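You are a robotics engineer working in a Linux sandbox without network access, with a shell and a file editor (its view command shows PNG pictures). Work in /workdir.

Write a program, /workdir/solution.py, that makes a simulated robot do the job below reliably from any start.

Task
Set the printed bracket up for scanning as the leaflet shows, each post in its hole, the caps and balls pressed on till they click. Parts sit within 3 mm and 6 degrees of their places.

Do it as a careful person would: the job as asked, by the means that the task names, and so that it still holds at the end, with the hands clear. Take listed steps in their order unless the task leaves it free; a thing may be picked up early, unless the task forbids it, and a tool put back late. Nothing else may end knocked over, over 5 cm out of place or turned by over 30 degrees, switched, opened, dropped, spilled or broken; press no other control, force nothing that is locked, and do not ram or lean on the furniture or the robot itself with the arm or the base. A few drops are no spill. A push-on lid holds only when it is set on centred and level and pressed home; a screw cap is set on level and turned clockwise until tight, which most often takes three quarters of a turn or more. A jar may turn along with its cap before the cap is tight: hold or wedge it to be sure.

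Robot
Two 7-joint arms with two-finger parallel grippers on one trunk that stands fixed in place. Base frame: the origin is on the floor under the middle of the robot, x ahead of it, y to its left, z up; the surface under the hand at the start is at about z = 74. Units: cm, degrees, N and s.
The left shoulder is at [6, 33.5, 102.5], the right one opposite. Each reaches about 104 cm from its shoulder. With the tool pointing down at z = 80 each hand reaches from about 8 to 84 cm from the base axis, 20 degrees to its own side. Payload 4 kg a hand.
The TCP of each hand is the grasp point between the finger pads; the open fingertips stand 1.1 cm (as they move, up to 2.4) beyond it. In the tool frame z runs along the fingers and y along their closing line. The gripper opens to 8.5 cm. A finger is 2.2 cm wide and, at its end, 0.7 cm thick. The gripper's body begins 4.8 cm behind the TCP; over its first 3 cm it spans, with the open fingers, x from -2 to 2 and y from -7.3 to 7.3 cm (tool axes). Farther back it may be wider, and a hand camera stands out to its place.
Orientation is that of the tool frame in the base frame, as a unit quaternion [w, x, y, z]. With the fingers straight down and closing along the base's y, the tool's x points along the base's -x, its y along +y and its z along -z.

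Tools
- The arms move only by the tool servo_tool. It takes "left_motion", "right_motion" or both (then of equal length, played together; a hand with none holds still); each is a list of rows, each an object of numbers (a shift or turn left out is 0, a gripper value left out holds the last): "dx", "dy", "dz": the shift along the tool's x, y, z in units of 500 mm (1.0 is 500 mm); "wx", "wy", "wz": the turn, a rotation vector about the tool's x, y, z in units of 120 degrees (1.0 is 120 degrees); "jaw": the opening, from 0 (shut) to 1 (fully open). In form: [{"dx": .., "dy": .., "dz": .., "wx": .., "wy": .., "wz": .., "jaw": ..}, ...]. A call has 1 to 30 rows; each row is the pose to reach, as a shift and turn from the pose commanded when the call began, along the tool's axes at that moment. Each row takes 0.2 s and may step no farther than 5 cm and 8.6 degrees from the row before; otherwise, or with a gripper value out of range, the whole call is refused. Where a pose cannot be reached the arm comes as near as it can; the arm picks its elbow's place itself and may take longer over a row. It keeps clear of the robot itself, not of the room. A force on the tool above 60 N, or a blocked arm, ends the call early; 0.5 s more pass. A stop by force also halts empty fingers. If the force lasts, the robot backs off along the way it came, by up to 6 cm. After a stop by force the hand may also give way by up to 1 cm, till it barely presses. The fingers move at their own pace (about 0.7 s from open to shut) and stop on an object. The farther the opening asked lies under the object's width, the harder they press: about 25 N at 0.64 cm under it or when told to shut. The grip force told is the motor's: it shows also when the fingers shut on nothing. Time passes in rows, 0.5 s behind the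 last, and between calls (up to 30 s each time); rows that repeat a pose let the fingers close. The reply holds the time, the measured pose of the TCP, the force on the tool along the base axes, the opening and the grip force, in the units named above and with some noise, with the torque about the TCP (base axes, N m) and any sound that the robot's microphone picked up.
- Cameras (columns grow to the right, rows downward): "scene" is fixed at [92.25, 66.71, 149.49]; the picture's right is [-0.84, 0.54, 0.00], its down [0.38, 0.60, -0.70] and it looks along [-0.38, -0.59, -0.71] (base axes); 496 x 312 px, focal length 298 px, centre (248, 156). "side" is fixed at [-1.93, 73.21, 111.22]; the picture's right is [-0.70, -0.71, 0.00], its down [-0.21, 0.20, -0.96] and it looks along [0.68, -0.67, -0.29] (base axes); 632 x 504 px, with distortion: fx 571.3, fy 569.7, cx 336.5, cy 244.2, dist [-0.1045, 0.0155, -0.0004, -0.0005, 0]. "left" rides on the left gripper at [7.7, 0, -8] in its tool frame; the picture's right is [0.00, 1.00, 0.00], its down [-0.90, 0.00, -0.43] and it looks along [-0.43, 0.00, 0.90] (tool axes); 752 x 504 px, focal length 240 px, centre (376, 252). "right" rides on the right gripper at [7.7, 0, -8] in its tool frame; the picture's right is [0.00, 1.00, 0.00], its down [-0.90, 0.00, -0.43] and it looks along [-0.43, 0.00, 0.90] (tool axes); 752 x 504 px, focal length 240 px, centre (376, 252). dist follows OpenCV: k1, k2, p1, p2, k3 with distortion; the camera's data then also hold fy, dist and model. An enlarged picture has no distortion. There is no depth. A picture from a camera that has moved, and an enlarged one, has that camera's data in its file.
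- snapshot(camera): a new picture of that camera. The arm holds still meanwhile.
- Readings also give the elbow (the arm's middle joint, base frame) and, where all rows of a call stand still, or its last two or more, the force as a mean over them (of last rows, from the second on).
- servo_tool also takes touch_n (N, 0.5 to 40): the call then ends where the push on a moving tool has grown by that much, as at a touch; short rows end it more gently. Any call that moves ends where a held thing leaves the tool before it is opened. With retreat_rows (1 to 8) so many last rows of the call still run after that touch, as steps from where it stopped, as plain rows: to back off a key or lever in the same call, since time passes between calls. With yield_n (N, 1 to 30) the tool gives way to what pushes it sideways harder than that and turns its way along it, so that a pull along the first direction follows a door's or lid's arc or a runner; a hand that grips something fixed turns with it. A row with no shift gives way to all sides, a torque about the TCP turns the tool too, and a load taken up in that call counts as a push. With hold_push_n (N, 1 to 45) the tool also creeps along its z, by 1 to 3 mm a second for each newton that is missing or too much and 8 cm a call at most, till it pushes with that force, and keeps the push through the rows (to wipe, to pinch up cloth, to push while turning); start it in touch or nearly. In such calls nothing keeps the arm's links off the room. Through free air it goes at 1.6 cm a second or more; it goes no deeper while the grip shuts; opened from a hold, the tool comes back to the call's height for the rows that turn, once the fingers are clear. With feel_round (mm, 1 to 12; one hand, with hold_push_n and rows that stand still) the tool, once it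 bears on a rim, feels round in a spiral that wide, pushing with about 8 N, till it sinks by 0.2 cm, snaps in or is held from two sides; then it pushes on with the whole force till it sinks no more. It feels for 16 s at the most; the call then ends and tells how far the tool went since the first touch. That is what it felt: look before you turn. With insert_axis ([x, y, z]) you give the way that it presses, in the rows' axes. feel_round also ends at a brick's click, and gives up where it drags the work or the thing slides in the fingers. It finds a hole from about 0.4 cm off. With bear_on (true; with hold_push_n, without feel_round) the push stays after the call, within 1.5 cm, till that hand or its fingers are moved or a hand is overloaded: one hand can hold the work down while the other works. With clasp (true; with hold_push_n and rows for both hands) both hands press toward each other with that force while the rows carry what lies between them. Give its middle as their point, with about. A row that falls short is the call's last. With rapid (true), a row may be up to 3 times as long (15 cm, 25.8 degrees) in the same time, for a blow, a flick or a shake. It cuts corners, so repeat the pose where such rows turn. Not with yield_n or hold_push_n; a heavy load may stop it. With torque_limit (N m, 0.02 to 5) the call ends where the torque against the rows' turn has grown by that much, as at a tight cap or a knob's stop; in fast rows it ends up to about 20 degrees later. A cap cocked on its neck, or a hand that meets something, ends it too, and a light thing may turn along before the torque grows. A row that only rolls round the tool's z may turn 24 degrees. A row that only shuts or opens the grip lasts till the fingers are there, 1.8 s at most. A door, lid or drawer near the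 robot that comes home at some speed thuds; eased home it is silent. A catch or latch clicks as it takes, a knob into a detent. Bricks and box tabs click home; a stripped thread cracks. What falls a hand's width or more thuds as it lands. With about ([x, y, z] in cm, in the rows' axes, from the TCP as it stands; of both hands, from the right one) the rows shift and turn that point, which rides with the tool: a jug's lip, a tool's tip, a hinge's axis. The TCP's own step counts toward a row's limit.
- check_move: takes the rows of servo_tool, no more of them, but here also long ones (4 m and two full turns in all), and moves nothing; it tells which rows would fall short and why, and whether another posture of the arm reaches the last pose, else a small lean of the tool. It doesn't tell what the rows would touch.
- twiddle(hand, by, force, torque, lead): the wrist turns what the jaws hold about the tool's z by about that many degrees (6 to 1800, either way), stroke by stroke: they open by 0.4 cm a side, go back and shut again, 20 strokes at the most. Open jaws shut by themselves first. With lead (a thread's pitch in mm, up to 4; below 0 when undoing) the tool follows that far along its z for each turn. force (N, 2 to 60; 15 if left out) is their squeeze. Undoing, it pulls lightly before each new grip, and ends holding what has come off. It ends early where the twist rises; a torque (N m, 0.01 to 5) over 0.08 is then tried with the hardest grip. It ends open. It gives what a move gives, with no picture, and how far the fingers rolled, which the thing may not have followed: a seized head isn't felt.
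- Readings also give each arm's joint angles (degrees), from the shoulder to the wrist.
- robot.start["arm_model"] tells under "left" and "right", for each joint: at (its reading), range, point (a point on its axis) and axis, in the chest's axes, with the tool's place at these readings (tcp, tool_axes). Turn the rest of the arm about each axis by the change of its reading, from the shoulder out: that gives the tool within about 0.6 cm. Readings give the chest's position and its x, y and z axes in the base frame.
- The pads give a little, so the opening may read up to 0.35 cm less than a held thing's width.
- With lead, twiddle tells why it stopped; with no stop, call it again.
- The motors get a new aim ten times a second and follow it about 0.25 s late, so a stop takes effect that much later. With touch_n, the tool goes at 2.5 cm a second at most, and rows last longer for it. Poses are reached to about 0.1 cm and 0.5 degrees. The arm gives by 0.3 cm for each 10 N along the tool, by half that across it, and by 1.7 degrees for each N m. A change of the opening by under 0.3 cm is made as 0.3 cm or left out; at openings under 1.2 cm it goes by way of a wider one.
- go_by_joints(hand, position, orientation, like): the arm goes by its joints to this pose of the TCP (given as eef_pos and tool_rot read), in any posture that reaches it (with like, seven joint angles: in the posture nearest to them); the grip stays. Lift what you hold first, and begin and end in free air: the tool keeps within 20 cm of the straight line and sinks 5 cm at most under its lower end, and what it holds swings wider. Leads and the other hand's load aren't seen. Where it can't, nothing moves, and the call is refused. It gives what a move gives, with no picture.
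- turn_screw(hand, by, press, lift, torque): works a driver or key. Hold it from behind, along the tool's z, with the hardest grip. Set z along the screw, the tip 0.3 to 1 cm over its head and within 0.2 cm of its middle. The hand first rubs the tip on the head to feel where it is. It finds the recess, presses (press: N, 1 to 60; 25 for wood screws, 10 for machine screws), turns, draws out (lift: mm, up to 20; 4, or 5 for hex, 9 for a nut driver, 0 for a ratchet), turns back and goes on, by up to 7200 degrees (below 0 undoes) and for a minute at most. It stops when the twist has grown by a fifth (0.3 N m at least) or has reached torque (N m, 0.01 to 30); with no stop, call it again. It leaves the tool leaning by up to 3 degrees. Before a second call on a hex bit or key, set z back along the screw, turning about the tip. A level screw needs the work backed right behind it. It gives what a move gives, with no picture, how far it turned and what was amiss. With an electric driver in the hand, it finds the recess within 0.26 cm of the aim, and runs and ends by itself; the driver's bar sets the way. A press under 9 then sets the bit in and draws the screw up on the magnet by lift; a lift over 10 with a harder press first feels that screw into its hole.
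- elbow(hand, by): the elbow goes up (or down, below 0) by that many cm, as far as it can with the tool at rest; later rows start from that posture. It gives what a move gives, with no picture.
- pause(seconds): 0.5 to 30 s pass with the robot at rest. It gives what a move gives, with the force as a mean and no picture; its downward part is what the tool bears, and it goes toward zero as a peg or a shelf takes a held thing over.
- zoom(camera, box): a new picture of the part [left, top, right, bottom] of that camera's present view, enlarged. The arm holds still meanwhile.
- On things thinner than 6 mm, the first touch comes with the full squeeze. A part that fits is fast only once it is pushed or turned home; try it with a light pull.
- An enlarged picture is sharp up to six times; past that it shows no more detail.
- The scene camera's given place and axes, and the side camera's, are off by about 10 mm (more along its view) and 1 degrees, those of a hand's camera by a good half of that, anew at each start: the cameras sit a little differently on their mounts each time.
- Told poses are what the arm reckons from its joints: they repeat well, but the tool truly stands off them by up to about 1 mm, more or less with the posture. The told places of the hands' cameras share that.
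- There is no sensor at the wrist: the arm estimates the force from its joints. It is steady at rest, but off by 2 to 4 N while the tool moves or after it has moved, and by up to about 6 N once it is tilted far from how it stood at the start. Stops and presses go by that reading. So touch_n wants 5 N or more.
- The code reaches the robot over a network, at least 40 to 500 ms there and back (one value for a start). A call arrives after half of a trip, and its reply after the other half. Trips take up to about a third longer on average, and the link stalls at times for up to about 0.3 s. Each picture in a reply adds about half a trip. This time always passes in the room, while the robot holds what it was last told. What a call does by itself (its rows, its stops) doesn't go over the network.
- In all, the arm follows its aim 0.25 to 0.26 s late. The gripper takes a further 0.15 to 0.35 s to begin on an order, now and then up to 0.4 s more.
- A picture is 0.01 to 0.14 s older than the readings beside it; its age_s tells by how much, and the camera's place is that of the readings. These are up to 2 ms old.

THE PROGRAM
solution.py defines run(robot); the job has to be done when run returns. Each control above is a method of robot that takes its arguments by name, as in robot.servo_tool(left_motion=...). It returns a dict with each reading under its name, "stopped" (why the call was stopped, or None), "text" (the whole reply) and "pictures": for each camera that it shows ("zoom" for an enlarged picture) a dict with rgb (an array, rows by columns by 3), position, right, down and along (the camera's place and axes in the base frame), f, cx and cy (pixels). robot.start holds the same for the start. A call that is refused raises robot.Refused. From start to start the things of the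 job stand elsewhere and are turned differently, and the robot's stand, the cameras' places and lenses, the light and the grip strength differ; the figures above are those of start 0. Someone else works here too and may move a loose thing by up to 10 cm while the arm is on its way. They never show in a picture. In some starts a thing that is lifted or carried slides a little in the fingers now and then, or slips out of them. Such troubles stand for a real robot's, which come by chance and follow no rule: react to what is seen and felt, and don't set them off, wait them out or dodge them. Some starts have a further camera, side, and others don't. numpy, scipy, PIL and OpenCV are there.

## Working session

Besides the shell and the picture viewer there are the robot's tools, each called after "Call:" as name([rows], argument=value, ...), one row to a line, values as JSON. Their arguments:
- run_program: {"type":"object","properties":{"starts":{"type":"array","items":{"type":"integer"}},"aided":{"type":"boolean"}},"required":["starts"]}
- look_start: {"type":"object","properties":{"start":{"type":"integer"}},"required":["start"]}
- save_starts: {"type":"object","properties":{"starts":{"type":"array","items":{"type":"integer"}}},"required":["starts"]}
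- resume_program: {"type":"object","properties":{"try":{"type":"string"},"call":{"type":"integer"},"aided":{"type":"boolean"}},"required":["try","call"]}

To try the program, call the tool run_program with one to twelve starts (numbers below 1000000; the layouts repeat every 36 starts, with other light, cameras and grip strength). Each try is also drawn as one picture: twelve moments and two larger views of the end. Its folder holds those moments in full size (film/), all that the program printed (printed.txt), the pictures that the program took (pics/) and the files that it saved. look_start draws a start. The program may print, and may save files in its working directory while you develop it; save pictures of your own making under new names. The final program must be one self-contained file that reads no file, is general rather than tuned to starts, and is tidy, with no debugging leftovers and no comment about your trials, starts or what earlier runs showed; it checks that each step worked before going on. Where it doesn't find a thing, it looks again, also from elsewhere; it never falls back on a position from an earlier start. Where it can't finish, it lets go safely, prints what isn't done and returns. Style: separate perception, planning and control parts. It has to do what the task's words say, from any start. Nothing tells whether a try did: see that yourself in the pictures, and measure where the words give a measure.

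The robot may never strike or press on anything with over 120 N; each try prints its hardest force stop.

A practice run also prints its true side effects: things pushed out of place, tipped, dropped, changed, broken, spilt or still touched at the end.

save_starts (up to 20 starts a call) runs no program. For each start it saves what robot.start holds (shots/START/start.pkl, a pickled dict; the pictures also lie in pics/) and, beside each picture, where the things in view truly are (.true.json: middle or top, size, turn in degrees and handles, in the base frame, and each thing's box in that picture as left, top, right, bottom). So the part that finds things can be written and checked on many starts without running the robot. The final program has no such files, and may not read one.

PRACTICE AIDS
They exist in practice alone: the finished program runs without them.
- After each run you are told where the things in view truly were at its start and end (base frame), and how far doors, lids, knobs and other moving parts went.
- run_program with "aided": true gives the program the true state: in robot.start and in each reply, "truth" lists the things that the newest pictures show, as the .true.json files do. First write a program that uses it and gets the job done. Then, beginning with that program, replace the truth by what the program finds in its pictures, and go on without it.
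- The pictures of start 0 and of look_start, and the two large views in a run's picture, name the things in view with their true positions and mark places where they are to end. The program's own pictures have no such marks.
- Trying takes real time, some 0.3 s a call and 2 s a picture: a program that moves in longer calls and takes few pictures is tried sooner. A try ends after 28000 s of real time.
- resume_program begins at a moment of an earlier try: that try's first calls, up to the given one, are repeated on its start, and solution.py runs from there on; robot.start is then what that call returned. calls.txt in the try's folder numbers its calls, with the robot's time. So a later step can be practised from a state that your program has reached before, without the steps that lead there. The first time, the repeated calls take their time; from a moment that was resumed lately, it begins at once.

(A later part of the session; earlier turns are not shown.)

```bash
cd /workdir && cat src/e_plan.py
```

```text
# =============================================================================
# Planning
# =============================================================================

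class Kinematics:
    """One arm's joints, solved with the third joint (the elbow's swing) held still."""

    def __init__(self, model, chest):
        self.at = np.array(model['at'], float)
        self.limits = np.array(model['range'], float)
        self.points = apply(chest, model['point'])
        self.axes = unit(np.array(model['axis']) @ chest[:3, :3].T)
        self.tool = chest @ pose(model['tcp'], Rotation.from_matrix(np.array(model['tool_axes']).T).as_matrix())
        self.shoulder = self.points[1]
        self.wrist_in_tool = apply(inverse(self.tool), self.points[5])
        roll, bend = turn(self.axes[4], -self.at[4]), turn(self.axes[5], -self.at[5])
        self.straight_wrist = roll @ bend @ turn(self.axes[6], -self.at[6]) @ self.tool[:3, :3]
        hinge = roll @ self.axes[5]
        self.wrist_basis = np.stack([np.cross(hinge, self.axes[4]), hinge, self.axes[4]], 1)
        self.last_sign = np.sign(roll @ bend @ self.axes[6] @ self.axes[4])

    def _upper_arm(self, q):
        """The forearm's turn, the wrist's place, and how that place moves with the joints 1, 2 and 4."""
        rotation, point = np.tile(np.eye(3), (len(q), 1, 1)), np.tile(self.points[0], (len(q), 1))
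        points, axes = [], []
        for j, following in enumerate((1, 2, 3, 5)):
            points.append(point)
            axes.append(rotation @ self.axes[j])
            rotation = rotation @ turn(self.axes[j], q[:, j] - self.at[j])
            point = point + rotation @ (self.points[following] - self.points[j])
        return rotation, point, np.cross(axes, point - np.array(points))[[0, 1, 3]].transpose(1, 0, 2)

    def solve(self, tools, swing_angle):
        """Joint angles for an array of tool poses, and each one's margin to the limits in degrees."""
        tools = np.reshape(tools, (-1, 4, 4))
        goal = tools[:, :3, :3] @ self.wrist_in_tool + tools[:, :3, 3]
        q = np.tile([0.0, 45.0, swing_angle, 60.0, 0, 0, 0], (len(goal), 1))
        for _ in range(10):
            _, wrist, slopes = self._upper_arm(q)
            step = np.linalg.solve(slopes @ np.swapaxes(slopes, 1, 2) + np.eye(3), slopes @ (goal - wrist)[..., None])[..., 0]
            q[:, [0, 1, 3]] += np.clip(np.degrees(step), -25, 25)
            q[:, 3] = np.maximum(q[:, 3], self.limits[3, 0])
        rotation, wrist, _ = self._upper_arm(q)
        m = np.swapaxes(rotation, 1, 2) @ tools[:, :3, :3] @ self.straight_wrist.T
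        m = self.wrist_basis.T @ m @ self.wrist_basis
        q[:, 4] = np.degrees(np.arctan2(m[:, 1, 2], m[:, 0, 2]))
        q[:, 5] = np.degrees(np.arccos(np.clip(m[:, 2, 2], -1, 1)))
        q[:, 6] = self.last_sign * np.degrees(np.arctan2(m[:, 2, 1], -m[:, 2, 0]))
        margin = np.minimum(q - self.limits[:, 0], self.limits[:, 1] - q).min(1)
        margin = np.minimum(margin, q[:, 5] - 10)
        return q, np.where(np.linalg.norm(goal - wrist, axis=1) < 0.2, margin, -99.0)

    def drawn_in(self, tool, reach=67.0):
        """The pose, moved level toward the shoulder until the wrist is within easy reach."""
        wrist = apply(tool, self.wrist_in_tool) - self.shoulder
        excess = np.linalg.norm(wrist[:2]) - np.sqrt(reach ** 2 - wrist[2] ** 2)
        return shifted(tool, -unit(wrist * [1, 1, 0]) * max(excess, 0))


PITCHES = (0, 10, -10, 20, -20, 30, -30, 38, -38, 45, -45, 52, -52)
CAMERA = (7.7, 0, -8)
HAND_BOUNDS = np.array([(15.0, -72.0, TABLE_Z + 0.1), (100.0, 74.0, 200.0)])
RELEASE_SPARE = 0.9
AWKWARD = 6.0   # the cost of a transfer above which a stopover is tried
HIGH = 102.0
SWEEP = np.array([0, 1.5, 3, 5.5, 9])[:, None] * Z


def hand_boxes(opening):
    """The hand as boxes; its body is given more room than the fingers."""
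    return np.concatenate([finger_boxes(opening), BODY_BOXES + np.array([-0.5, 0.5])[:, None]])


def box_corners(boxes):
    return np.where(np.indices((2, 2, 2)).reshape(3, -1).T, boxes[:, None, 1], boxes[:, None, 0]).reshape(-1, 3)


def clearance(tools, boxes, points, enough=2.0):
    """How near the boxes come to the points at any of these poses; 0 if they leave the room over the table."""
    corners, least = box_corners(boxes), enough
    low, high = corners.min(0) - enough, corners.max(0) + enough
    for tool in tools:
        placed = apply(tool, corners)
        if np.any(placed < HAND_BOUNDS[0]) or np.any(placed > HAND_BOUNDS[1]):
            return 0.0
        local = apply(inverse(tool), points)
        local = local[np.all((local > low) & (local < high), axis=1), None]
        gaps = np.maximum(np.maximum(boxes[:, 0] - local, local - boxes[:, 1]), 0)
        least = np.linalg.norm(gaps, axis=2).min(initial=least)
    return least


def obstacle_points(things):
    return np.concatenate([thing.skin for thing in things])


def grasps(thing, floor):
    """Tool poses from which the fingers can close on the thing; a long thing may be taken with a lean about its length."""
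    kind = thing.kind
    standing = abs(thing.frame[2, 2]) > 0.9
    length = thing.frame[:3, 0 if standing else 2]
    if standing and kind is not STRAP:
        yaws, leans = np.arange(0, 360, 15), [0]
    else:
        yaws, leans = heading(length) + np.array([0, 180]), [0, 11, -11] + [22, -22] * (not standing)
    tip, back = fingertip(kind.width), kind.width / 2 + 0.7
    tips = np.array([(x, y, tip) for x in (-1.1, 1.1) for y in (-back, back)])
    tools = []
    for axes in tool_axes(*np.meshgrid(yaws, PITCHES)).reshape(-1, 3, 3):
        for grip in apply(thing.frame, kind.grips):
            tool = pose(grip - (tip - 1.1) * axes[:, 2], axes)
            lowest = apply(inverse(thing.frame) @ tool, tips * [1, 0, 1])[:, 2].min()
            tool = shifted(tool, max(kind.finger_floor - lowest, 0) * thing.frame[:3, 2])
            for lean in leans:
                leaning = pose(grip, turn(length, lean)) @ shifted(tool, -grip)
                away = Z if standing else turn(length, lean) @ Z
                tools.append(shifted(leaning, max(floor + 0.28 - apply(leaning, tips)[:, 2].min(), 0) * away / away[2]))
    return np.array([tool for tool in tools if kind is not BALL or holds_well(tool, thing)])


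def holds_well(tool, ball):
    """Whether the pads reach past a ball's middle, and the hand's camera sees past the ball to its collar."""
    return (apply(inverse(tool), ball.centre)[2] < fingertip(BALL.width) - 0.33
            and angle_between(apply(tool, CAMERA) - ball.centre, ball.frame[:3, 2]) > 40)


def alike_frames(kind, frame):
    """The frames in which a part stands just as it does in this one."""
    return frame @ pose(rotation=turn(Z, np.arange(0, 360, kind.period or 15)))


def resting_frames(kind, tilt, spot):
    """Frames of a part that rests at that tilt on a spot, turned every way."""
    return pose(spot, turn(Z, np.arange(0, 360, 30 if tilt or kind.period else 360))) @ kind.resting(tilt)


def nearest_alike(kind, goal, frame):
    """The frame that is alike to the goal and turned least from the given one."""
    spin = heading((goal[:3, :3].T @ swing(frame[:3, 2], goal[:3, 2]) @ frame[:3, 0]))
    return goal @ pose(rotation=turn(Z, kind.period * np.round(spin / kind.period) if kind.period else spin))


def difference(kind, a, b):
    """The distance and the angle between two frames of a part, leaving out turns that do not show."""
    b = nearest_alike(kind, b, a)
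    return np.linalg.norm(apply(a, kind.heart) - apply(b, kind.heart)), np.linalg.norm(to_rotvec(a[:3, :3].T @ b[:3, :3]))


def sits_on(seat, thing, plate):
    """Whether no corner of the part is far from where the seat would have it."""
    due = nearest_alike(seat.kind, seat.frame(plate), thing.frame)
    off = np.linalg.norm(apply(thing.frame, seat.kind.corners) - apply(due, seat.kind.corners), axis=1)
    return off.max() < 0.5 and thing.tilt < 7


def follow_thing(tool, thing, before):
    """The tool pose that stands to the thing as this one stood to its earlier frame."""
    return nearest_alike(thing.kind, thing.frame, before) @ inverse(before) @ tool


def centred(kind, in_hand):
    """A part's frame in the tool's once the pads have pushed it to the middle and squared it."""
    grip = min(apply(in_hand, kind.grips), key=np.linalg.norm)
    if kind is STRAP:
        in_hand = pose(grip, swing(in_hand[:3, 1], np.sign(in_hand[1, 1]) * Y)) @ shifted(in_hand, -grip)
    elif kind is not BALL:
        in_hand = pose(grip, swing(in_hand[:3, 2], in_hand[:3, 2] * [1, 0, 1])) @ shifted(in_hand, -grip)
    return shifted(in_hand, -grip[1] * Y)


@dataclass
class Transfer:
    """How one hand takes a thing to a goal, or to a stopover on the table."""
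    thing: Thing
    side: str
    grasp: np.ndarray
    opening: float
    cost: float
    stopover: np.ndarray = None


class Planner:
    """Chooses hands, grasps and paths that the arms can reach without touching anything."""

    def __init__(self, readings):
        chest = pose(readings['chest position'], np.array(readings['chest axes']).T)
        self.arms = {side: Kinematics(readings['arm_model'][side], chest) for side in SIDES}
        self.readings = readings

    def pose_costs(self, side, tools, lift=8):
        """Lower for poses that are upright and, also if lifted, well within the joints' ranges; infinite out of reach."""
        joints, margin = self.arms[side].solve([tools, shifted(tools, lift * Z)], 0)
        joints, margin = joints[:len(tools)], margin.reshape(2, -1).min(0)
        across = np.maximum(-SIDES[side] * tools[:, 1, 3] - 15, 0)
        roll = np.abs(joints[:, 6] - self.readings[f'{side}_joint angles'][6])
        cost = ((angle_between(tools[:, :3, 2], -Z) / 30) ** 2 + (np.maximum(35 - margin, 0) / 20) ** 2
                + across / 8 + roll / 500)
        return np.where((margin > 8) & (across < 18), cost, np.inf)

    @staticmethod
    def crowding(tool, opening, points):
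        """Lower where the hand has more room on its way straight down to the pose; infinite if it has none."""
        boxes = hand_boxes(opening)
        in_reach = points[points[:, 2] > apply(tool, box_corners(boxes))[:, 2].min() - 0.22]
        room = clearance(shifted(np.tile(tool, (len(SWEEP), 1, 1)), SWEEP), boxes, in_reach, 1.2)
        return 3 * (1.2 - room) ** 2 if room > 0.2 else np.inf

    def best_pose(self, tools, costs, opening, points):
        """The whole cost and the best one of these tool poses, or infinity and None."""
        best = (np.inf, None)
        for i in np.argsort(costs):
            if costs[i] >= best[0] - 0.1:
                break
            cost = costs[i] + self.crowding(tools[i], opening, points)
            if cost < best[0]:
                best = (cost, tools[i])
        return best

    def placing(self, side, kind, in_hand, goals, points):
        """The cost and the tool pose for bringing a part held like this to the best of the goal frames."""
        tools = goals @ inverse(in_hand)
        return self.best_pose(tools, self.pose_costs(side, tools), kind.width + RELEASE_SPARE, points)

    def pressing(self, seat, world, at_work):
        """The hand and the tool pose for pressing on a seated part with shut fingertips; a tilted tool uses their edge."""
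        top = apply(seat.frame(world.plate), seat.kind.corners[:, 2].max() * Z)
        axes = tool_axes(*np.meshgrid(np.arange(0, 360, 15), PITCHES[:7])).reshape(-1, 3, 3)
        contact = fingertip(0) * Z - 1.0 * np.sign(axes[:, 2, :1].round(3)) * X
        tools = pose(top - (axes @ contact[..., None])[..., 0], axes)
        points, tilts = obstacle_points(world.things()), angle_between(axes[:, :, 2], -Z)
        options = {side: self.best_pose(shifted(tools, 0.5 * Z), self.pose_costs(side, tools, 3) + tilts / 12, 0, points)
                   for side in SIDES}
        side = min(options, key=lambda side: options[side][0] + 0.7 * (side != at_work))
        return None if options[side][1] is None else (side, shifted(options[side][1], -0.5 * Z))

    def lookout(self, side, x, y, yaw):
        """A tool pose high over a place on the table, leaning toward it if it lies beyond easy reach."""
        out = SIDES[side]
        tool = pose((np.clip(x, 38, 70), out * np.clip(out * y, -20, 50), TABLE_Z + 24), tool_axes(yaw))
        place = self.arms[side].drawn_in(tool)[:3, 3]
        beyond = ((x, y, 0) - place) * [1, 1, 0]
        return pose(place, swing(-Z, unit(beyond) * max(np.linalg.norm(beyond) - 10, 0) - 24 * Z) @ tool[:3, :3])

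    def ways_to_grip(self, thing, world):
        """The (cost, side, tool pose) of every grasp of a thing that an arm reaches, the best first."""
        tools = grasps(thing, world.floor(thing.centre[None])[0])
        ways = [(cost + 7 * abs(tool[2, 1]), side, tool)
                for side in SIDES for tool, cost in zip(tools, self.pose_costs(side, tools)) if cost < np.inf]
        return sorted(ways, key=lambda way: way[0])

    def transfer(self, thing, goals, world):
        """The best way to take a thing to one of the goal frames in one go, or None."""
        kind = thing.kind
        points = obstacle_points(world.without(thing).things())
        best, bound, placings = None, np.inf, {}
        for cost, side, tool in self.ways_to_grip(thing, world):
            if cost >= bound - 0.1:
                break
            in_hand = centred(kind, inverse(tool) @ thing.frame)
            hold = (side, *in_hand[:3, 0 if kind.period else 2:].round(1).ravel())
            if hold not in placings:
                placings[hold] = self.placing(side, kind, in_hand, goals, points)[0]
            for spare, penalty in ((1.8, 0.0), (0.9, 1.0)):
                total = cost + placings[hold] + penalty
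                if total < bound:
                    total += self.crowding(tool, kind.width + spare, points)
                if total < bound:
                    best, bound = Transfer(thing, side, tool, kind.width + spare, total), total
        return best

    @staticmethod
    def free_spots(kind, world, count):
        """So many places on the table in front of the robot with room round them, the best first."""
        spots = table_grid([(38, -42), (67, 43)], 3).reshape(-1, 3)
        room = KDTree(obstacle_points(world.things())[:, :2]).query(spots[:, :2])[0] - kind.radius
        cost = np.maximum(9 - room, 0) ** 2 + np.abs(spots[:, 1]) + 0.5 * np.abs(spots[:, 0] - 50)
        chosen = []
        for i in np.argsort(cost):
            if room[i] > 1.5 and all(np.linalg.norm(spots[i] - spot) > 12 for spot in chosen):
                chosen.append(spots[i])
        return chosen[:count]

    def staging(self, thing, goals, world, onward_limit):
        """A transfer to a stopover on the table from which the thing can go on at less than that cost, or None."""
        kind, others = thing.kind, world.without(thing)
        points = obstacle_points(others.things())
        if all(self.crowding(tool, kind.width + 0.9, points) == np.inf for *_, tool in self.ways_to_grip(thing, world)):
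            return None
        for spot in self.free_spots(kind, others, 4):
            for tilt in sorted(kind.tilts[:2], key=lambda tilt: abs(tilt - thing.tilt)):
                frames = resting_frames(kind, tilt, spot)
                onward = np.array([way.cost if (way := self.transfer(Thing(kind, frame), goals, others)) else np.inf
                                   for frame in frames])
                good = [alike_frames(kind, frame) for frame in frames[onward < min(onward.min() + 0.8, onward_limit)]]
                way = self.transfer(thing, np.concatenate(good), world) if good else None
                if way:
                    way.stopover = np.concatenate(good)
                    return way
        return None

    def way_to_seat(self, seat, world):
        """The best transfer that brings a part to the seat, or to a stopover if that is much easier; else None."""
        goals = alike_frames(seat.kind, seat.frame(world.plate))
        things = world.all_of(seat.kind)
        direct = min(filter(None, (self.transfer(thing, goals, world) for thing in things)),
                     key=lambda way: way.cost, default=None)
        if direct and direct.cost < AWKWARD:
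            return direct
        limit = direct.cost - 1.5 if direct else np.inf
        return next(filter(None, (self.staging(thing, goals, world, limit) for thing in things)), direct)

    def route(self, side, start, goal, swing_angle, boxes, points):
        """Poses up, across and down from start to goal that the arm can follow, or None."""
        arm = self.arms[side]
        depth = max(-(box_corners(boxes) @ end[2, :3]).min() for end in (start, goal))
        lowest = TABLE_Z + 7 + depth if np.linalg.norm((start - goal)[:2, 3]) > 5 else 0
        for room, lift in product((1.3, 0.5), (0, 2.5, 5, 8, 12, 16, 21)):
            height = max(min(start[2, 3], goal[2, 3]), lowest) + lift
            first, last = (at_height(end, max(end[2, 3], height)) for end in (start, goal))
            middle = (first[:3, 3] + last[:3, 3]) / 2
            outward = (middle - arm.shoulder) * [1, 1, 0]
            inner = middle - unit(outward) * max(np.linalg.norm(outward) - 48, 0)
            for stops in ([], [pose(inner, first[:3, :3]), pose(inner, last[:3, :3])]):
                for winding in (0, -360, 360):
                    corners = [first, *stops, last]
                    across = np.concatenate([blend(a, b, winding * (i == len(stops) // 2))
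                                             for i, (a, b) in enumerate(zip(corners, corners[1:]))])
                    joints, margin = arm.solve(np.concatenate([[first], across]), swing_angle)
                    if margin[1:].min() > min(3, margin[0]) - 0.1 > -50 and np.abs(np.diff(joints, axis=0)).max() < 45:
                        if clearance(across, boxes, points) > room:
                            return np.concatenate([blend(start, first), across, blend(last, goal)])
                        break
        return None


def at_height(frame, height):
    return shifted(frame, (height - frame[2, 3]) * Z)


def blend(start, goal, winding=0, step=3.0):
    """Poses from start to goal that ease in and out; the turn about the vertical is made by itself."""
    yaw, last_yaw = heading(start[:3, 1]), heading(goal[:3, 1])
    spin = wrap(last_yaw - yaw) + winding
    lean = turn(Z, -yaw) @ start[:3, :3]
    tip = to_rotvec(lean.T @ turn(Z, -last_yaw) @ goal[:3, :3])
    shift = goal[:3, 3] - start[:3, 3]
    count = int(max(np.linalg.norm(shift) / step, np.hypot(spin, np.linalg.norm(tip)) / 5.2)) + 1
    share = np.arange(1, count + 1) / count
    share = (share ** 2 * (3 - 2 * share))[:, None]
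    return pose(start[:3, 3] + share * shift, turn(Z, yaw + spin * share[:, 0]) @ lean @ from_rotvec(share * tip))
```

```bash
cd /workdir && cat src/f_control.py src/g_job.py
```

```text
# =============================================================================
# Control
# =============================================================================

GIVE = 0.08   # how far the arm gives for each newton of a downward push
SPLAY = 0.2   # the share of that by which it also gives away from its shoulder


class Setback(Exception):
    """A step did not work out; the job may try again."""


class Hand:
    """One arm with its gripper and camera."""

    def __init__(self, robot, side, readings, planner):
        self.robot, self.side, self.readings, self.planner = robot, side, readings, planner
        picture = robot.start['pictures'][side]
        axes = Rotation.from_matrix(np.stack([picture[name] for name in ('right', 'down', 'along')], 1))
        self.mount = inverse(self.tool) @ pose(picture['position'], axes.as_matrix())
        self.table_colour = np.median(picture['rgb'][100:290, 200:550].reshape(-1, 3), axis=0)
        self.first_view = self._view(picture)
        self.load = None       # the held part, with its frame in the tool's
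        self.clicked = False   # whether a click was heard since the last push began

    @property
    def tool(self):
        w, x, y, z = self.readings[f'{self.side}_tool_rot']
        return pose(self.readings[f'{self.side}_eef_pos'], Rotation.from_quat([x, y, z, w]).as_matrix())

    @property
    def opening(self):
        return self.readings[f'{self.side}_width']

    @property
    def joints(self):
        return np.array(self.readings[f'{self.side}_joint angles'])

    @property
    def held(self):
        return Thing(self.load.kind, self.tool @ self.load.frame)

    def _view(self, picture):
        return View(picture, self.tool, self.opening, self.mount, self.table_colour)

    def look(self):
        view = self._view(self.robot.snapshot(camera=self.side)['pictures'][self.side])
        if self.load:
            view.hand.append(self.held)
        return view

    def look_at(self, points, border):
        """An enlarged view of the points with a border of so many cm round them."""
        wide = self.first_view
        as_first = apply(wide.frame @ inverse(self.tool @ self.mount), points)
        pixels = np.clip(wide.project(as_first), 0, wide.size)
        low, high = pixels.min(0), pixels.max(0)
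        share = np.max((high - low + 2 * border * wide.scale(as_first.mean(0))) / wide.size)
        size = np.clip(share, 1 / 6, 0.99) * wide.size
        corner = np.clip((low + high - size) / 2, 0.1, wide.size - size - 0.1)
        reply = self.robot.zoom(camera=self.side, box=[*corner.tolist(), *(corner + size).tolist()])
        return self._view(reply['pictures']['zoom'])

    def follow(self, poses, opening=None, aim=None, **options):
        """Go through the poses; returns whether the touch that the options ask for ended the move.

        aim is the commanded pose, if a force holds the tool off it.
        """
        while len(poses):
            steps = inverse(self.tool if aim is None else aim) @ np.asarray(poses[:30])
            turns = to_rotvec(steps[:, :3, :3])
            count = max(np.argmax(np.append(np.linalg.norm(turns, axis=1) > 165, True)), 1)
            rows = [dict(zip(('dx', 'dy', 'dz', 'wx', 'wy', 'wz'), map(float, [*step[:3, 3] / 50, *spin / 120])))
                    for step, spin in zip(steps[:count], turns)]
            if opening is not None:
                rows[0]['jaw'] = float(np.clip(opening / JAW_SPAN, 0, 1))
            stopped = self._note(self.robot.servo_tool(**{f'{self.side}_motion': rows}, **options))
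            if stopped and not options:
                raise Setback(f'the {self.side} hand was stopped: {stopped}')
            if stopped or not self.is_at(poses[count - 1]):
                return bool(stopped)
            poses, opening, aim = poses[count:], None, None
        return False

    def _note(self, reply):
        """Take in the readings and sounds of a move; returns why it was stopped, if it was."""
        self.readings.update(reply)
        self.clicked |= any(sound in reply['text'].partition('heard:')[2] for sound in ('snap', 'click'))
        self._check_load()
        return reply['stopped']

    def move(self, goal, opening=None, step=2.0, **options):
        """Go straight to a pose nearby."""
        return self.follow([*blend(self.tool, goal, step=step), goal], opening, **options)

    def rise(self, height):
        self.move(shifted(self.tool, height * Z), step=1.5)

    def push(self, goal, force):
        """Go slowly down to a pose and on until that force is met there, and take the force off again."""
        outward = unit((goal[:3, 3] - self.planner.arms[self.side].shoulder) * [1, 1, 0])
        heights = np.arange(self.tool[2, 3] - goal[2, 3], -0.5 - force * GIVE, -0.2)[1:31]
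        rows = [shifted(goal, height * Z + SPLAY * min(height, 0) * outward) for height in heights]
        self.clicked = False
        if not self.follow(rows, touch_n=force):
            self.follow([*blend(rows[-1], at_height(goal, self.tool[2, 3]), step=1.0)], aim=rows[-1])

    def feel_way_in(self):
        down = self.tool[:3, :3].T @ -Z
        self.follow([self.tool] * 3, hold_push_n=14, feel_round=3, insert_axis=down.tolist())

    def set_jaws(self, opening):
        self.follow([self.tool] * 4, opening)

    def grip(self, thing):
        """Shut the fingers on a thing that stands between them."""
        self.set_jaws(0)
        self.load = Thing(thing.kind, centred(thing.kind, inverse(self.tool) @ thing.frame))
        self._check_load()

    def release(self):
        width, self.load = max(self.load.kind.width, self.opening), None
        self.set_jaws(width + RELEASE_SPARE)

    def is_at(self, goal):
        miss = inverse(goal) @ self.tool
        return np.linalg.norm(miss[:3, 3]) < 0.6 and np.linalg.norm(to_rotvec(miss[:3, :3])) < 2.5

    def _check_load(self):
        """If the opening does not fit the part that should be held, let go and raise a setback."""
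        if self.load and abs(self.opening - self.load.kind.width) > 0.5:
            name = self.load.kind.name
            self.release()
            raise Setback(f'the {name} is not in the fingers')

    def travel(self, goal, points, opening=None):
        """Go to a pose over whatever stands in between."""
        boxes = hand_boxes(max(self.opening, opening or 0))
        if self.load:
            corners = apply(self.load.frame, self.load.kind.corners)
            boxes = np.concatenate([boxes, [[corners.min(0), corners.max(0)]]])
        path = self.planner.route(self.side, self.tool, goal, self.joints[2], boxes, points)
        if path is not None:
            self.follow([*path, goal], opening)
        if not self.is_at(goal):
            self._travel_by_joints(goal, opening)

    def _travel_by_joints(self, goal, opening):
        """Change the arm's posture high over the table on the way to the goal."""
        arm = self.planner.arms[self.side]
        self.move(arm.drawn_in(at_height(self.tool, HIGH)), opening)
        above = arm.drawn_in(at_height(goal, HIGH))
        x, y, z, w = Rotation.from_matrix(above[:3, :3]).as_quat().tolist()
        self._note(self.robot.go_by_joints(hand=self.side, position=above[:3, 3].tolist(), orientation=[w, x, y, z],
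                                           like=arm.solve(above, 0)[0][0].tolist()))
        self.move(at_height(goal, max(goal[2, 3], TABLE_Z + 20)))
        self.move(goal)
        if not self.is_at(goal):
            raise Setback(f'the {self.side} hand did not reach its goal')


# =============================================================================
# The job
# =============================================================================

HOVER = 7.0
TOUCH, SEATING_PUSH, CLICK_PUSH = 8.0, 14.0, 36.0
ATTEMPTS = 7
LOOKOUTS = [(x, out * y, out * yaw) for out in SIDES.values()
            for x, y, yaw in ((48, 14, 0), (66, 14, 180), (70, 40, 180), (45, 42, 0), (62, 30, 90), (92, 32, 0))]


class Job:
    """Finds the parts and seats them one by one."""

    def __init__(self, robot):
        readings = dict(robot.start)
        self.planner = Planner(readings)
        self.hands = {side: Hand(robot, side, readings, self.planner) for side in SIDES}
        self.hand = self.hands['left']   # the hand at work
        self.world = World()
        self.origin = None               # where the held part was taken from
        self.clicked = set()             # the seats at which a click was heard
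        self.troubles = (Setback, robot.Refused)

    # ---- getting about

    def use(self, side):
        """Work with this hand from now on, with the other one out of its way."""
        if self.hand.side != side and self.hand.load:
            return
        self.hand = self.hands[side]
        for other in self.hands.values():
            if other is not self.hand:
                self.park(other)

    def go(self, goal, opening=None):
        self.hand.travel(goal, obstacle_points(self.world.things()), opening)

    def park(self, hand):
        place = np.array([38.0, 52.0 * SIDES[hand.side], HIGH])
        if np.linalg.norm(hand.tool[:3, 3] - place) > 3:
            tools = pose(place, tool_axes(np.arange(0, 360, 15)))
            wrist = self.planner.arms[hand.side].solve(tools, 0)[0][:, 6]
            goal = tools[np.argmin(np.abs(wrist - np.clip(hand.joints[6], -110, 110)))]
            hand.travel(goal, obstacle_points(self.world.things()))

    # ---- finding things

    def wide_view(self):
        self.world.carried = self.hand.load and self.hand.load.kind
        return self.hand.look()

    def look_from(self, x, y, yaw, side=None):
        """A wide view from high over a place on the table."""
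        self.use(side or ('left' if y > 0 else 'right'))
        self.go(self.planner.lookout(self.hand.side, x, y, yaw), None if self.hand.load else JAW_SPAN)
        return self.wide_view()

    def find_landmarks(self, views):
        """Find the leaflet and the plate roughly, in views whose cameras are not calibrated yet."""
        self.world = World()
        for kind in (LEAFLET, PLATE):
            found = [item for view in views for item in self.world.candidates(kind, 0, [view]) if item[0] > LIKELY]
            self.world.loose += apart(found)[:1]

    def survey(self, attempt):
        """Calibrate both cameras on the plate and find everything on the table."""
        if attempt:
            self.find_landmarks([self.look_from(55, 14 * out, 60 * attempt) for out in SIDES.values()])
        else:
            self.find_landmarks([hand.first_view for hand in self.hands.values()])
        if not self.world.plate:
            raise Setback('the plate is not in sight')
        views = [view for side in SIDES for view in self.survey_side(side, 10 * attempt)]
        self.world = World([self.world.plate], table=find_table(views))
        self.world.search(views)

    def survey_side(self, side, spin):
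        hand, out = self.hands[side], SIDES[side]
        x, y, _ = self.world.plate.centre
        stations = [(x - 3, y + 3 * out, 0), (x + 3, y + 2 * out, 90 * out), (x + 1, y + 12 * out, 180),
                    (70, 38 * out, 180), (58, 33 * out, 90 * out)]
        views = [self.look_from(x, y, yaw + spin, side) for x, y, yaw in stations] + [hand.first_view]
        result = calibrate(views, hand.mount)
        if not result:
            raise Setback(f'the {side} camera could not be calibrated')
        hand.mount, plate = result
        self.world.plate.frame = plate.frame
        return views

    def seek(self, kind):
        """Look over the table, first from where the hand is and then from ever farther, for a thing of this kind."""
        x, y, _ = self.hand.tool[:3, 3]
        lookouts = [(x, y, 0), (x, y, 180)] + sorted(LOOKOUTS, key=lambda place: np.hypot(place[0] - x, place[1] - y))
        views = []
        while not self.world.all_of(kind):
            if len(views) == len(lookouts):
                raise Setback(f'no {kind.name} is in sight')
            views.append(self.look_from(*lookouts[len(views)]))
            self.world.search(views[-1:])
            if len(views) > 1:
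                self.world.search(views)

    def close_view(self, seat):
        return self.hand.look_at(apply(seat.frame(self.world.plate), seat.kind.corners), 2.5)

    # ---- taking a part

    def approach(self, seat):
        """Hover over a part for the seat until a look from there bears the plan out."""
        for _ in range(6):
            self.seek(PLATE)
            self.seek(seat.kind)
            way = self.planner.way_to_seat(seat, self.world)
            if not way:
                for thing in self.world.all_of(seat.kind):
                    x, y, _ = thing.centre
                    self.world.refind(thing, self.look_from(x, y, 180 * (x > 60)))
                raise Setback(f'there is no way to take a {seat.kind.name}')
            thing, planned = way.thing, way.thing.frame
            self.use(way.side)
            self.go(shifted(way.grasp, HOVER * Z), way.opening)
            self.world.update(self.wide_view(), thing)
            if thing in self.world.loose and self.world.refind(thing, self.hand.look_at(thing.skin, 1.5)):
                shift, angle = difference(thing.kind, planned, thing.frame)
                way.grasp = follow_thing(way.grasp, thing, planned)
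                points = obstacle_points(self.world.without(thing).things())
                if shift < 1 and angle < 10 and self.planner.crowding(way.grasp, way.opening, points) < np.inf:
                    return way
        raise Setback(f'the {seat.kind.name} does not stay where it was seen')

    def pick(self, way):
        hand, thing, planned = self.hand, way.thing, way.thing.frame
        hand.move(shifted(way.grasp, (HOVER - 1.5) * Z))
        if hand.move(way.grasp, touch_n=TOUCH):
            raise Setback(f'the hand met something over the {thing.kind.name}')
        in_sight = self.world.refind(thing, hand.look_at(thing.skin, 1.5))
        shift, angle = difference(thing.kind, planned, thing.frame)
        if not in_sight or shift > 0.4 or angle > 15:
            raise Setback(f'the {thing.kind.name} is not between the fingers')
        self.world.loose.remove(thing)
        self.origin = thing.frame
        hand.grip(thing)
        hand.rise(3.0)

    def fetch(self, seat):
        """Get a part for the seat into a hand, by way of stopovers where it lies badly."""
        for _ in range(4):
            way = self.approach(seat)
            self.pick(way)
            if way.stopover is None:
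                return
            self.set_down(way.stopover)
        raise Setback(f'the {seat.kind.name} does not come to lie well')

    # ---- putting a part down

    def tool_for(self, goals):
        """The best pose of the tool for bringing the held part to one of the goal frames."""
        part, points = self.hand.load, obstacle_points(self.world.things())
        _, tool = self.planner.placing(self.hand.side, part.kind, part.frame, goals, points)
        if tool is None:
            raise Setback(f'the {part.kind.name} cannot be put in place as it is held')
        return tool

    def set_down(self, goals):
        """Put the held part down in one of the goal frames."""
        hand = self.hand
        goal = self.tool_for(goals)
        self.go(shifted(goal, 3 * Z))
        hand.move(shifted(goal, 1.5 * Z), step=1.0)
        hand.push(goal, TOUCH)
        self.world.loose.append(Thing(hand.load.kind, goal @ hand.load.frame))
        hand.release()
        hand.rise(HOVER)

    def put_back(self):
        """Put the held part where it came from, or else on a free spot."""
        kind = self.hand.load.kind
        try:
            self.set_down(alike_frames(kind, self.origin))
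        except Setback:
            if not self.hand.load:
                raise
            frames = [frame for spot in self.planner.free_spots(kind, self.world, 3) for tilt in kind.tilts
                      for frame in resting_frames(kind, tilt, spot)]
            self.set_down(np.concatenate([alike_frames(kind, frame) for frame in frames]))

    def sight_seat(self, seat):
        """From one close view of the held part and its seat: the pose of the tool that would seat it."""
        hand = self.hand
        view = hand.look_at(np.array([*hand.held.skin, *apply(seat.frame(self.world.plate), seat.kind.corners)]), 2.5)
        held = find_in_hand(hand.held, view)
        if not held:
            raise Setback(f'the {seat.kind.name} does not show in the fingers')
        hand.load.frame = inverse(hand.tool) @ held.frame
        plate = find_plate_nearby(self.world, view, [held]) or self.world.plate
        return nearest_alike(seat.kind, seat.frame(plate), held.frame) @ inverse(hand.load.frame)

    def line_up(self, seat):
        """Hold the part straight over its seat; returns the pose of the tool that would seat it."""
        hand, above = self.hand, (seat.kind.entry + 2.0) * Z
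        for _ in range(4):
            self.seek(PLATE)
            frame = seat.frame(self.world.plate)
            self.go(shifted(self.tool_for(alike_frames(seat.kind, frame)), above))
            self.world.update(self.wide_view(), self.world.plate)
            if self.world.plate and difference(seat.kind, frame, seat.frame(self.world.plate))[0] < 1:
                goal = self.sight_seat(seat)
                if hand.is_at(shifted(goal, above)):
                    return goal
        raise Setback(f'the {seat.kind.name} does not stay lined up')

    def insert(self, seat):
        """Bring the held part down into its seat and let go of it there."""
        hand, kind = self.hand, seat.kind
        goal = self.line_up(seat)
        hand.move(shifted(goal, (kind.entry + 0.3) * Z), step=1.0)
        hand.push(goal, SEATING_PUSH)
        if not hand.clicked and hand.tool[2, 3] > goal[2, 3] + (0.6 if kind.clicks else 0.3):
            hand.feel_way_in()
        if kind.clicks and hand.clicked:
            self.clicked.add(seat)
        else:
            miss = (self.sight_seat(seat) @ hand.load.frame)[:3, 3] - hand.held.frame[:3, 3]
            if np.linalg.norm(miss[:2]) > 0.6 or miss[2] < -0.6:
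                raise Setback(f'the {kind.name} did not go into its seat')
        hand.release()
        hand.rise(HOVER)

    def check_seat(self, seat):
        """See whether the seat holds its part; one that stands there askew counts as loose."""
        thing = find_on_seat(self.world, seat, self.close_view(seat))
        self.world.seated = [other for other in self.world.seated if other is not seat]
        if thing and sits_on(seat, thing, self.world.plate):
            self.world.seated.append(seat)
            return True
        self.clicked.discard(seat)
        self.world.loose += [thing] if thing else []
        return False

    def press_home(self, seat):
        """Press a cap or ball from above with shut fingertips until it clicks or takes the full push twice."""
        way = self.planner.pressing(seat, self.world, self.hand.side)
        if not way:
            raise Setback(f'there is no way to press on the {seat.kind.name}')
        side, goal = way
        self.use(side)
        self.go(shifted(goal, 3 * Z), 0)
        for _ in range(2):
            self.hand.move(shifted(goal, 0.8 * Z), step=1.0)
            self.hand.push(goal, CLICK_PUSH)
            if self.hand.clicked:
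                self.clicked.add(seat)
                break
        self.hand.move(shifted(goal, 3 * Z), seat.kind.width + 2)

    # ---- the steps in their order

    def place(self, seat, attempt):
        if attempt:
            self.back_off(seat)
        if self.hand.load and attempt in (2, 4):
            self.put_back()
        if seat not in self.world.seated:
            if not self.hand.load:
                self.fetch(seat)
            self.insert(seat)
            if not self.check_seat(seat):
                raise Setback(f'the {seat.kind.name} does not stand on its seat')
        if seat.kind.clicks and seat not in self.clicked:
            self.press_home(seat)
            if not self.check_seat(seat):
                raise Setback(f'the {seat.kind.name} came off under the push')

    def lift_clear(self):
        tool = self.hand.tool
        if tool[2, 3] < TABLE_Z + 18:
            self.hand.move(at_height(tool, min(tool[2, 3] + HOVER, TABLE_Z + 20)), step=1.5)

    def back_off(self, seat):
        """After a setback, lift the hand clear and see how things stand; a lost part may have fallen into its seat."""
        self.lift_clear()
        view, plate = self.wide_view(), self.world.plate
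        if plate and self.world.missing(seat.kind) > 0:
            if np.linalg.norm((seat.frame(plate) - self.hand.tool)[:2, 3]) < 6:
                self.check_seat(seat)
        self.world.update(view)

    def inspect(self, attempt):
        """Look the fixture over; a topmost part that shows on its seat from no side counts as not seated."""
        doubtful = [seat for seat in self.world.seated if seat.kind in (CAP, DRUM, BALL)]
        self.seek(PLATE)
        plate = self.world.plate
        for yaw in (0, 180, 90):
            if doubtful:
                self.look_from(*plate.centre[:2], yaw + 20 * attempt)
                view = self.hand.look_at(obstacle_points([plate, *self.world.seated_things()]), 0)
                doubtful = [seat for seat in doubtful
                            if not ((thing := find_on_seat(self.world, seat, view)) and sits_on(seat, thing, plate))]
        self.world.seated = [seat for seat in self.world.seated if seat not in doubtful]
        self.clicked -= set(doubtful)

    def withdraw(self, attempt):
        """Put down what is still held and take the hands clear."""
        self.lift_clear()
        if self.hand.load:
            self.put_back()
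        for hand in self.hands.values():
            self.park(hand)

    def persist(self, step, *details):
        """Try a step until it works; returns whether it did."""
        for attempt in range(ATTEMPTS):
            try:
                step(*details, attempt)
                return True
            except self.troubles as trouble:
                print(f'Setback: {trouble}.')
        return False

    def assemble(self):
        """Seat the parts in the leaflet's order, as far as that works, and once more what the last look misses."""
        for _ in range(2):
            for seat in SEATS:
                if seat not in self.world.seated and not self.persist(self.place, seat):
                    return
            self.persist(self.inspect)
            if len(self.world.seated) == len(SEATS):
                return

    def report(self):
        for number, step in enumerate(LEAFLET_STEPS, 1):
            for seat in step:
                if seat not in self.world.seated:
                    print(f'Not done: step {number}, a {seat.kind.name} is not on its seat.')
                elif seat.kind.clicks and seat not in self.clicked:
                    print(f'Not sure: step {number}, a {seat.kind.name} was pressed on, but no click was heard.')
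        print(f'{len(self.world.seated)} of {len(SEATS)} parts are on their seats.')


def run(robot):
    job = Job(robot)
    try:
        if job.persist(job.survey):
            job.assemble()
    finally:
        job.persist(job.withdraw)
        job.report()
```

```bash
cd /workdir && cat dev/log.py dev/drop.py dev/full.py dev/part.py lib.py lg.sh ed.py; ls runs
```

```text
# ---- development only
import pickle, time, traceback, sys
np.set_printoptions(precision=2, suppress=True, linewidth=200)
VIEWS, EVENTS = [], []
T0 = time.time()
LOG = open('log.txt', 'w')
def log(*a):
    print(*a, file=LOG, flush=True)
def wrap_method(cls, name, after):
    old = getattr(cls, name)
    def new(*a, **k):
        r = old(*a, **k); after(r, *a, **k); return r
    setattr(cls, name, new)
def wrap_function(name, after):
    old = globals()[name]
    def new(*a, **k):
        r = old(*a, **k); after(r, *a, **k); return r
    globals()[name] = new
def _v(r, hand, picture):
    r.index = len(VIEWS)
    VIEWS.append(dict(side=hand.side, jpg=cv2.imencode('.jpg', np.asarray(picture['rgb'], 'u1'), [cv2.IMWRITE_JPEG_QUALITY, 99, cv2.IMWRITE_JPEG_SAMPLING_FACTOR, cv2.IMWRITE_JPEG_SAMPLING_FACTOR_444])[1], f=picture['f'], cx=picture['cx'], cy=picture['cy'], tool=r.tool, opening=hand.opening, mount=hand.mount, table=hand.table_colour, t=hand.readings['t'],
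                      world=_w(JOB[0].world) if JOB else None, load=_t(getattr(hand, 'load', None))))
    log(f"  view {r.index} {hand.side[0]} f{picture['f']:.0f}")
JOB = []
def _t(t): return t and (t.kind.name, t.frame.copy())
def _w(w): return [_t(t) for t in w.loose], [SEATS.index(s) for s in w.seated], w.table
wrap_method(Hand, '_view', _v)
REPLY = [None]
_note = Hand._note
def note(self, reply):
    REPLY[0] = reply
    if self.load and abs(reply[self.side + '_width'] - self.load.kind.width) > .5: log('    LOST', reply[self.side + '_eef_pos'], reply[self.side + '_width'], reply['stopped'], reply['text'].partition('heard:')[2][:40])
    return _note(self, reply)
Hand._note = note
def _f(r, hand, poses, opening=None, aim=None, **o):
    r = REPLY[0]
    g = np.asarray(poses[-1]); e = hand.tool[:3, 3] - g[:3, 3]
    sound = [l for l in r['text'].split('\n') if not any(l.startswith(p) for p in ('t:', 'left', 'right', 'chest'))]
    sound = [l.split(';')[0].replace('the force on the tool changed by as much as was asked', 'TOUCH').replace('(left hand)', '').replace('(right hand)', '') for l in sound]
    o = {k: v for k, v in o.items() if k != 'insert_axis'}
    log(f"    t{r['t']:.0f} {hand.side[0]} n{len(poses)} {o or ''} at{hand.tool[:3, 3]} e{e} r{np.linalg.norm(to_rotvec(g[:3, :3].T @ hand.tool[:3, :3])):.1f} w{hand.opening} g{r[hand.side + '_grip_force']} F{r[hand.side + '_ft_force']}", *sound)
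wrap_method(Hand, 'follow', _f)
wrap_method(Hand, '_travel_by_joints', lambda r, hand, goal, opening: log('    BY JOINTS', hand.side, goal[:3, 3], hand.joints))
def _d(a, b, axes=np.eye(3)):
    return f"{axes.T @ (b.centre - a.centre)} rot{axes.T @ to_rotvec(b.frame[:3, :3] @ a.frame[:3, :3].T)}"
LAST = []
wrap_function('fit', lambda r, *a, **k: LAST.append(r[1]))
def _h(r, held, view):
    EVENTS.append(('hand', view.index, _t(held), _t(r)))
    log('  in hand', held.kind.name, r and _d(held, r, view.tool[:3, :3]), 'sup' + '/'.join(f'{x:.2f}' for x in LAST[-5:]))
wrap_function('find_in_hand', _h)
def _p(r, world, view, held=()):
    plate = world.plate
    EVENTS.append(('plate', view.index, _t(plate), _t(r)))
    log('  plate', r and _d(plate, r), f'sup{LAST[-1]:.2f}')
wrap_function('find_plate_nearby', _p)
def _s(r, world, seat, view):
    t = Thing(seat.kind, seat.frame(world.plate))
    EVENTS.append(('seat', view.index, _t(t), _t(r)))
    log('  on seat', seat.kind.name, r and _d(t, r), f'sup{LAST[-2]:.2f}/{LAST[-1]:.2f}')
wrap_function('find_on_seat', _s)
_refind = World.refind
def refind(self, thing, view):
    old = Thing(thing.kind, thing.frame); r = _refind(self, thing, view)
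    EVENTS.append(('refind', view.index, _t(old), _t(thing) if r else None))
    log('  refind', thing.kind.name, old.centre, _d(old, thing) if r else 'GONE', f'merit{MERIT[-2]:.2f}/{MERIT[-1]:.2f}')
    return r
World.refind = refind
MERIT = []
wrap_method(World, 'appraise', lambda r, *a: MERIT.append(r[0]))
wrap_function('right_way_round', lambda r, thing, view, b: r is not thing and log('  FLIPPED', LAST[-2:]))
wrap_method(Job, '__init__', lambda r, job, robot: JOB.append(job))
_search = World.search
def search(self, views, *a, **k):
    old = list(self.loose); _search(self, views, *a, **k)
    new = [f'{t.kind.name}{t.centre.round(1)}/{t.tilt:.0f}' for t in self.loose if t not in old]
    if new: log('  found', *new, 'missing', [k.name for k in SURROUNDINGS + PARTS if self.missing(k)])
World.search = search
_place = Job.place
def place(self, seat, attempt):
    log(f'SEAT {SEATS.index(seat)} {seat.kind.name} #{attempt} real {time.time() - T0:.0f}'); _place(self, seat, attempt)
Job.place = place
def dump(job):
    pickle.dump(dict(views=VIEWS, events=EVENTS, mounts={s: h.mount for s, h in job.hands.items()}, world=_w(job.world)), open('log.pkl', 'wb'))
wrap_method(Planner, 'way_to_seat', lambda r, *a: log('  way', r and f"{r.side} cost{r.cost:.1f} tilt{angle_between(r.grasp[:3, 2], -Z):.0f} at{r.grasp[:3, 3]} open{r.opening:.1f} {'' if r.stopover is None else 'STOPOVER'}"))
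_print = print
def print(*a, **k):
    _print(*a, **k)
    if 'file' not in k: _print('PRINT', *a, file=LOG, flush=True)
RNG = np.random.default_rng()
DROP = {'armed': False}
DROP_SEATS = range(16)
_follow = Hand.follow
def follow(self, poses, opening=None, aim=None, **o):
    if DROP['armed'] and self.load and len(poses) > 8 and not o:
        DROP['armed'] = False
        poses = np.asarray(poses)
        far = np.linalg.norm(poses[:, :2, 3] - poses[-1, :2, 3], axis=1)
        d = RNG.uniform(0, 14)
        k = int(np.clip(np.argmax(far <= d) - 2, 1, len(poses) - 3))
        first = max(k - 8, 0)
        if first: _follow(self, poses[:first])
        steps = inverse(self.tool) @ poses[first:k + 5]
        rows = [dict(zip(('dx', 'dy', 'dz', 'wx', 'wy', 'wz'), map(float, [*s[:3, 3] / 50, *to_rotvec(s[:3, :3]) / 120]))) for s in steps]
        rows[k - first]['jaw'] = (self.load.kind.width + 0.6) / JAW_SPAN
        log('  DROP', self.load.kind.name, round(d, 1), poses[k + 2][:3, 3])
        self.readings.update(self.robot.servo_tool(**{f'{self.side}_motion': rows}))
        self.release()
        raise Setback('dropped on purpose')
    return _follow(self, poses, opening, aim, **o)
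Hand.follow = follow
DONE = set()
_line_up = Job.line_up
def line_up(self, seat):
    if SEATS.index(seat) in DROP_SEATS and seat not in DONE:
        DONE.add(seat); DROP['armed'] = True
    try:
        return _line_up(self, seat)
    finally:
        DROP['armed'] = False
Job.line_up = line_up
def assemble(self):
    for i, seat in enumerate(SEATS):
        if seat.kind is BALL and SEATS[i - 3] not in self.world.seated: continue
        if not self.persist(self.place, seat):
            print('FAILED', i, seat.kind.name)
            self.persist(self.withdraw)
            x, y, _ = self.world.plate.centre
            for yaw in (0, 90, 180):
                self.look_from(x, y, yaw); self.hand.look_at(self.world.plate.skin, 2)
            if i < 7: return
    self.persist(self.inspect)
Job.assemble = assemble
ATTEMPTS = 4
_run = run
def run(robot):
    try:
        _run(robot)
    except Exception:
        print(traceback.format_exc())
    print('real', round(time.time() - T0))
    dump(JOB[0])
ONLY = [3, 7, 10, 11, 12, 13, 14, 15]
def assemble(self):
    for i in ONLY:
        if not self.persist(self.place, SEATS[i]): return
    self.persist(self.inspect)
Job.assemble = assemble
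import glob,json,pickle,time,sys,os
for f in sorted(glob.glob('/workdir/src/*.py')): exec(compile(open(f).read(),f,'exec'))
exec(open('/workdir/dbg.py').read())
from truth import alltruth
np.set_printoptions(precision=2,suppress=True,linewidth=200)
def q2R(q): return Rotation.from_quat([q[1],q[2],q[3],q[0]]).as_matrix()
NAMES={'hole plate':PLATE,'rest post':REST_POST,'clamp post':CLAMP_POST,'printed bracket':BRACKET,'clamp strap':STRAP,'long stem':LONG_STEM,'short stem':SHORT_STEM,'target drum':DRUM,'clamp cap':CAP,'reference ball':BALL}
def mid(t): c=t.kind.corners;return apply(t.frame,(c.min(0)+c.max(0))/2)
def compare(world,s,tol=1.):
    out=[];used=[]
    for t in alltruth(s%36):
        c=world.all_of(NAMES[t['name']]);d=[np.linalg.norm(mid(x)-t['centre']) for x in c]
        if not d or min(d)>tol: out.append(f"MISS {t['name']} {t['centre']} {min(d) if d else -1:.1f}")
        else: used.append(min(d))
    return out,used
def draw(view,things,k=1):
    im=np.ascontiguousarray(cv2.resize(view.rgb.astype('u1'),None,fx=k,fy=k))
    for t in things:
        e=visible_edges(t,view,view.hand,spacing=3)
        for p in view.project(apply(t.frame,e.points)): cv2.circle(im,tuple(np.round((p+.5)*k-.5).astype(int)),0,(255,0,255),-1)
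    return Image.fromarray(im)
KINDS={k.name:k for k in SURROUNDINGS+PARTS}
class LazyView(View):
    def __init__(s,p,*a):
        View.__init__(s,p,*a);del s.__dict__['rgb'];s.jpg=p['jpg']
    @property
    def rgb(s): return s.__dict__.get('rgb') if 'rgb' in s.__dict__ else cv2.imdecode(s.jpg,1).astype('f4')
    @rgb.setter
    def rgb(s,v): s.__dict__['rgb']=v
def load(run):
    d=pickle.load(open(glob.glob(f'/workdir/runs/{run}/log.pkl')[0],"rb"));vs=[]
    for i,v in enumerate(d['views']):
        w=LazyView(dict(rgb=np.zeros((504,752,3),'f4')[:,:,:],jpg=v['jpg'],f=v['f'],cx=v['cx'],cy=v['cy']),v['tool'],v['opening'],v['mount'],v['table']);w.size=np.array(w.rgb.shape[1::-1]);w.side=v['side'];w.index=i;w.t=v['t'];vs.append(w)
    return d,vs
def mk(t): return t and Thing(KINDS[t[0]],t[1])
def world_at(d,i):
    l,s,*tb=d['views'][i]['world'];return World([mk(t) for t in l],[SEATS[k] for k in s],*tb)
def show(run,idx,out='v/a.png',cols=3,w=500,raw=False):
    d,vs=load(run);ims=[]
    for i in idx:
        th=[mk(e[3] or e[2]) for e in d['events'] if e[1]==i];W=world_at(d,i)
        ims.append(overlay(vs[i],[] if raw else th,[t for t in th if t.kind is not PLATE]+W.seated_things(),crop=False))
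    mont(ims,out,cols,w,labels=list(idx))
def crops(items,out='v/a.png',cols=4,size=300):
    ims=[];cache={}
    for r,i,*name in items:
        if r not in cache: cache[r]=load(r)
        d,vs=cache[r];v=vs[i]
        for e in d['events']:
            if e[1]==i and e[0]!='plate' and (not name or e[2][0]==name[0]):
                t=mk(e[3] or e[2]);k=max(1,int(60/v.scale(t.centre)))
                im=overlay(v,[t],k=k);im.thumbnail((size,size));s=size/max(im.size);ims.append((im.resize((int(im.width*s),int(im.height*s))),f'{r[-2:]}:{i}'))
    mont([a for a,b in ims],out,cols,labels=[b for a,b in ims])
#!/bin/bash
# lg.sh run pattern before after
cut -c1-${W:-185} runs/$1/log.txt | tr '\n' '|' | sed 's/\(view [0-9]* [lr] f[0-9]*\)|/\1/g' | tr '|' '\n' | sed 's/  */ /g; s/\[ /[/g' | grep -m${M:-1} -B$3 -A$4 -E "$2"
def sub(p,*pairs):
    p='/workdir/'+p;s=open(p).read()
    for a,b in zip(pairs[::2],pairs[1::2]):
        assert a in s,(p,a)
        s=s.replace(a,b)
    open(p,'w').write(s)
003_start0
004_start0
005_start0
006_start0
007_start0
008_start4
008_start8
009_start0
010_start0
010_start1
010_start2
011_start0
011_start1
011_start2
011_start3
011_start4
011_start5
012_start0
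012_start3
012_start4
012_start6
013_start36
013_start39
013_start40
013_start43
013_start44
013_start57
014_start37
014_start38
014_start41
014_start53
014_start56
014_start65
015_start10
015_start11
015_start12
015_start13
015_start14
015_start9
```

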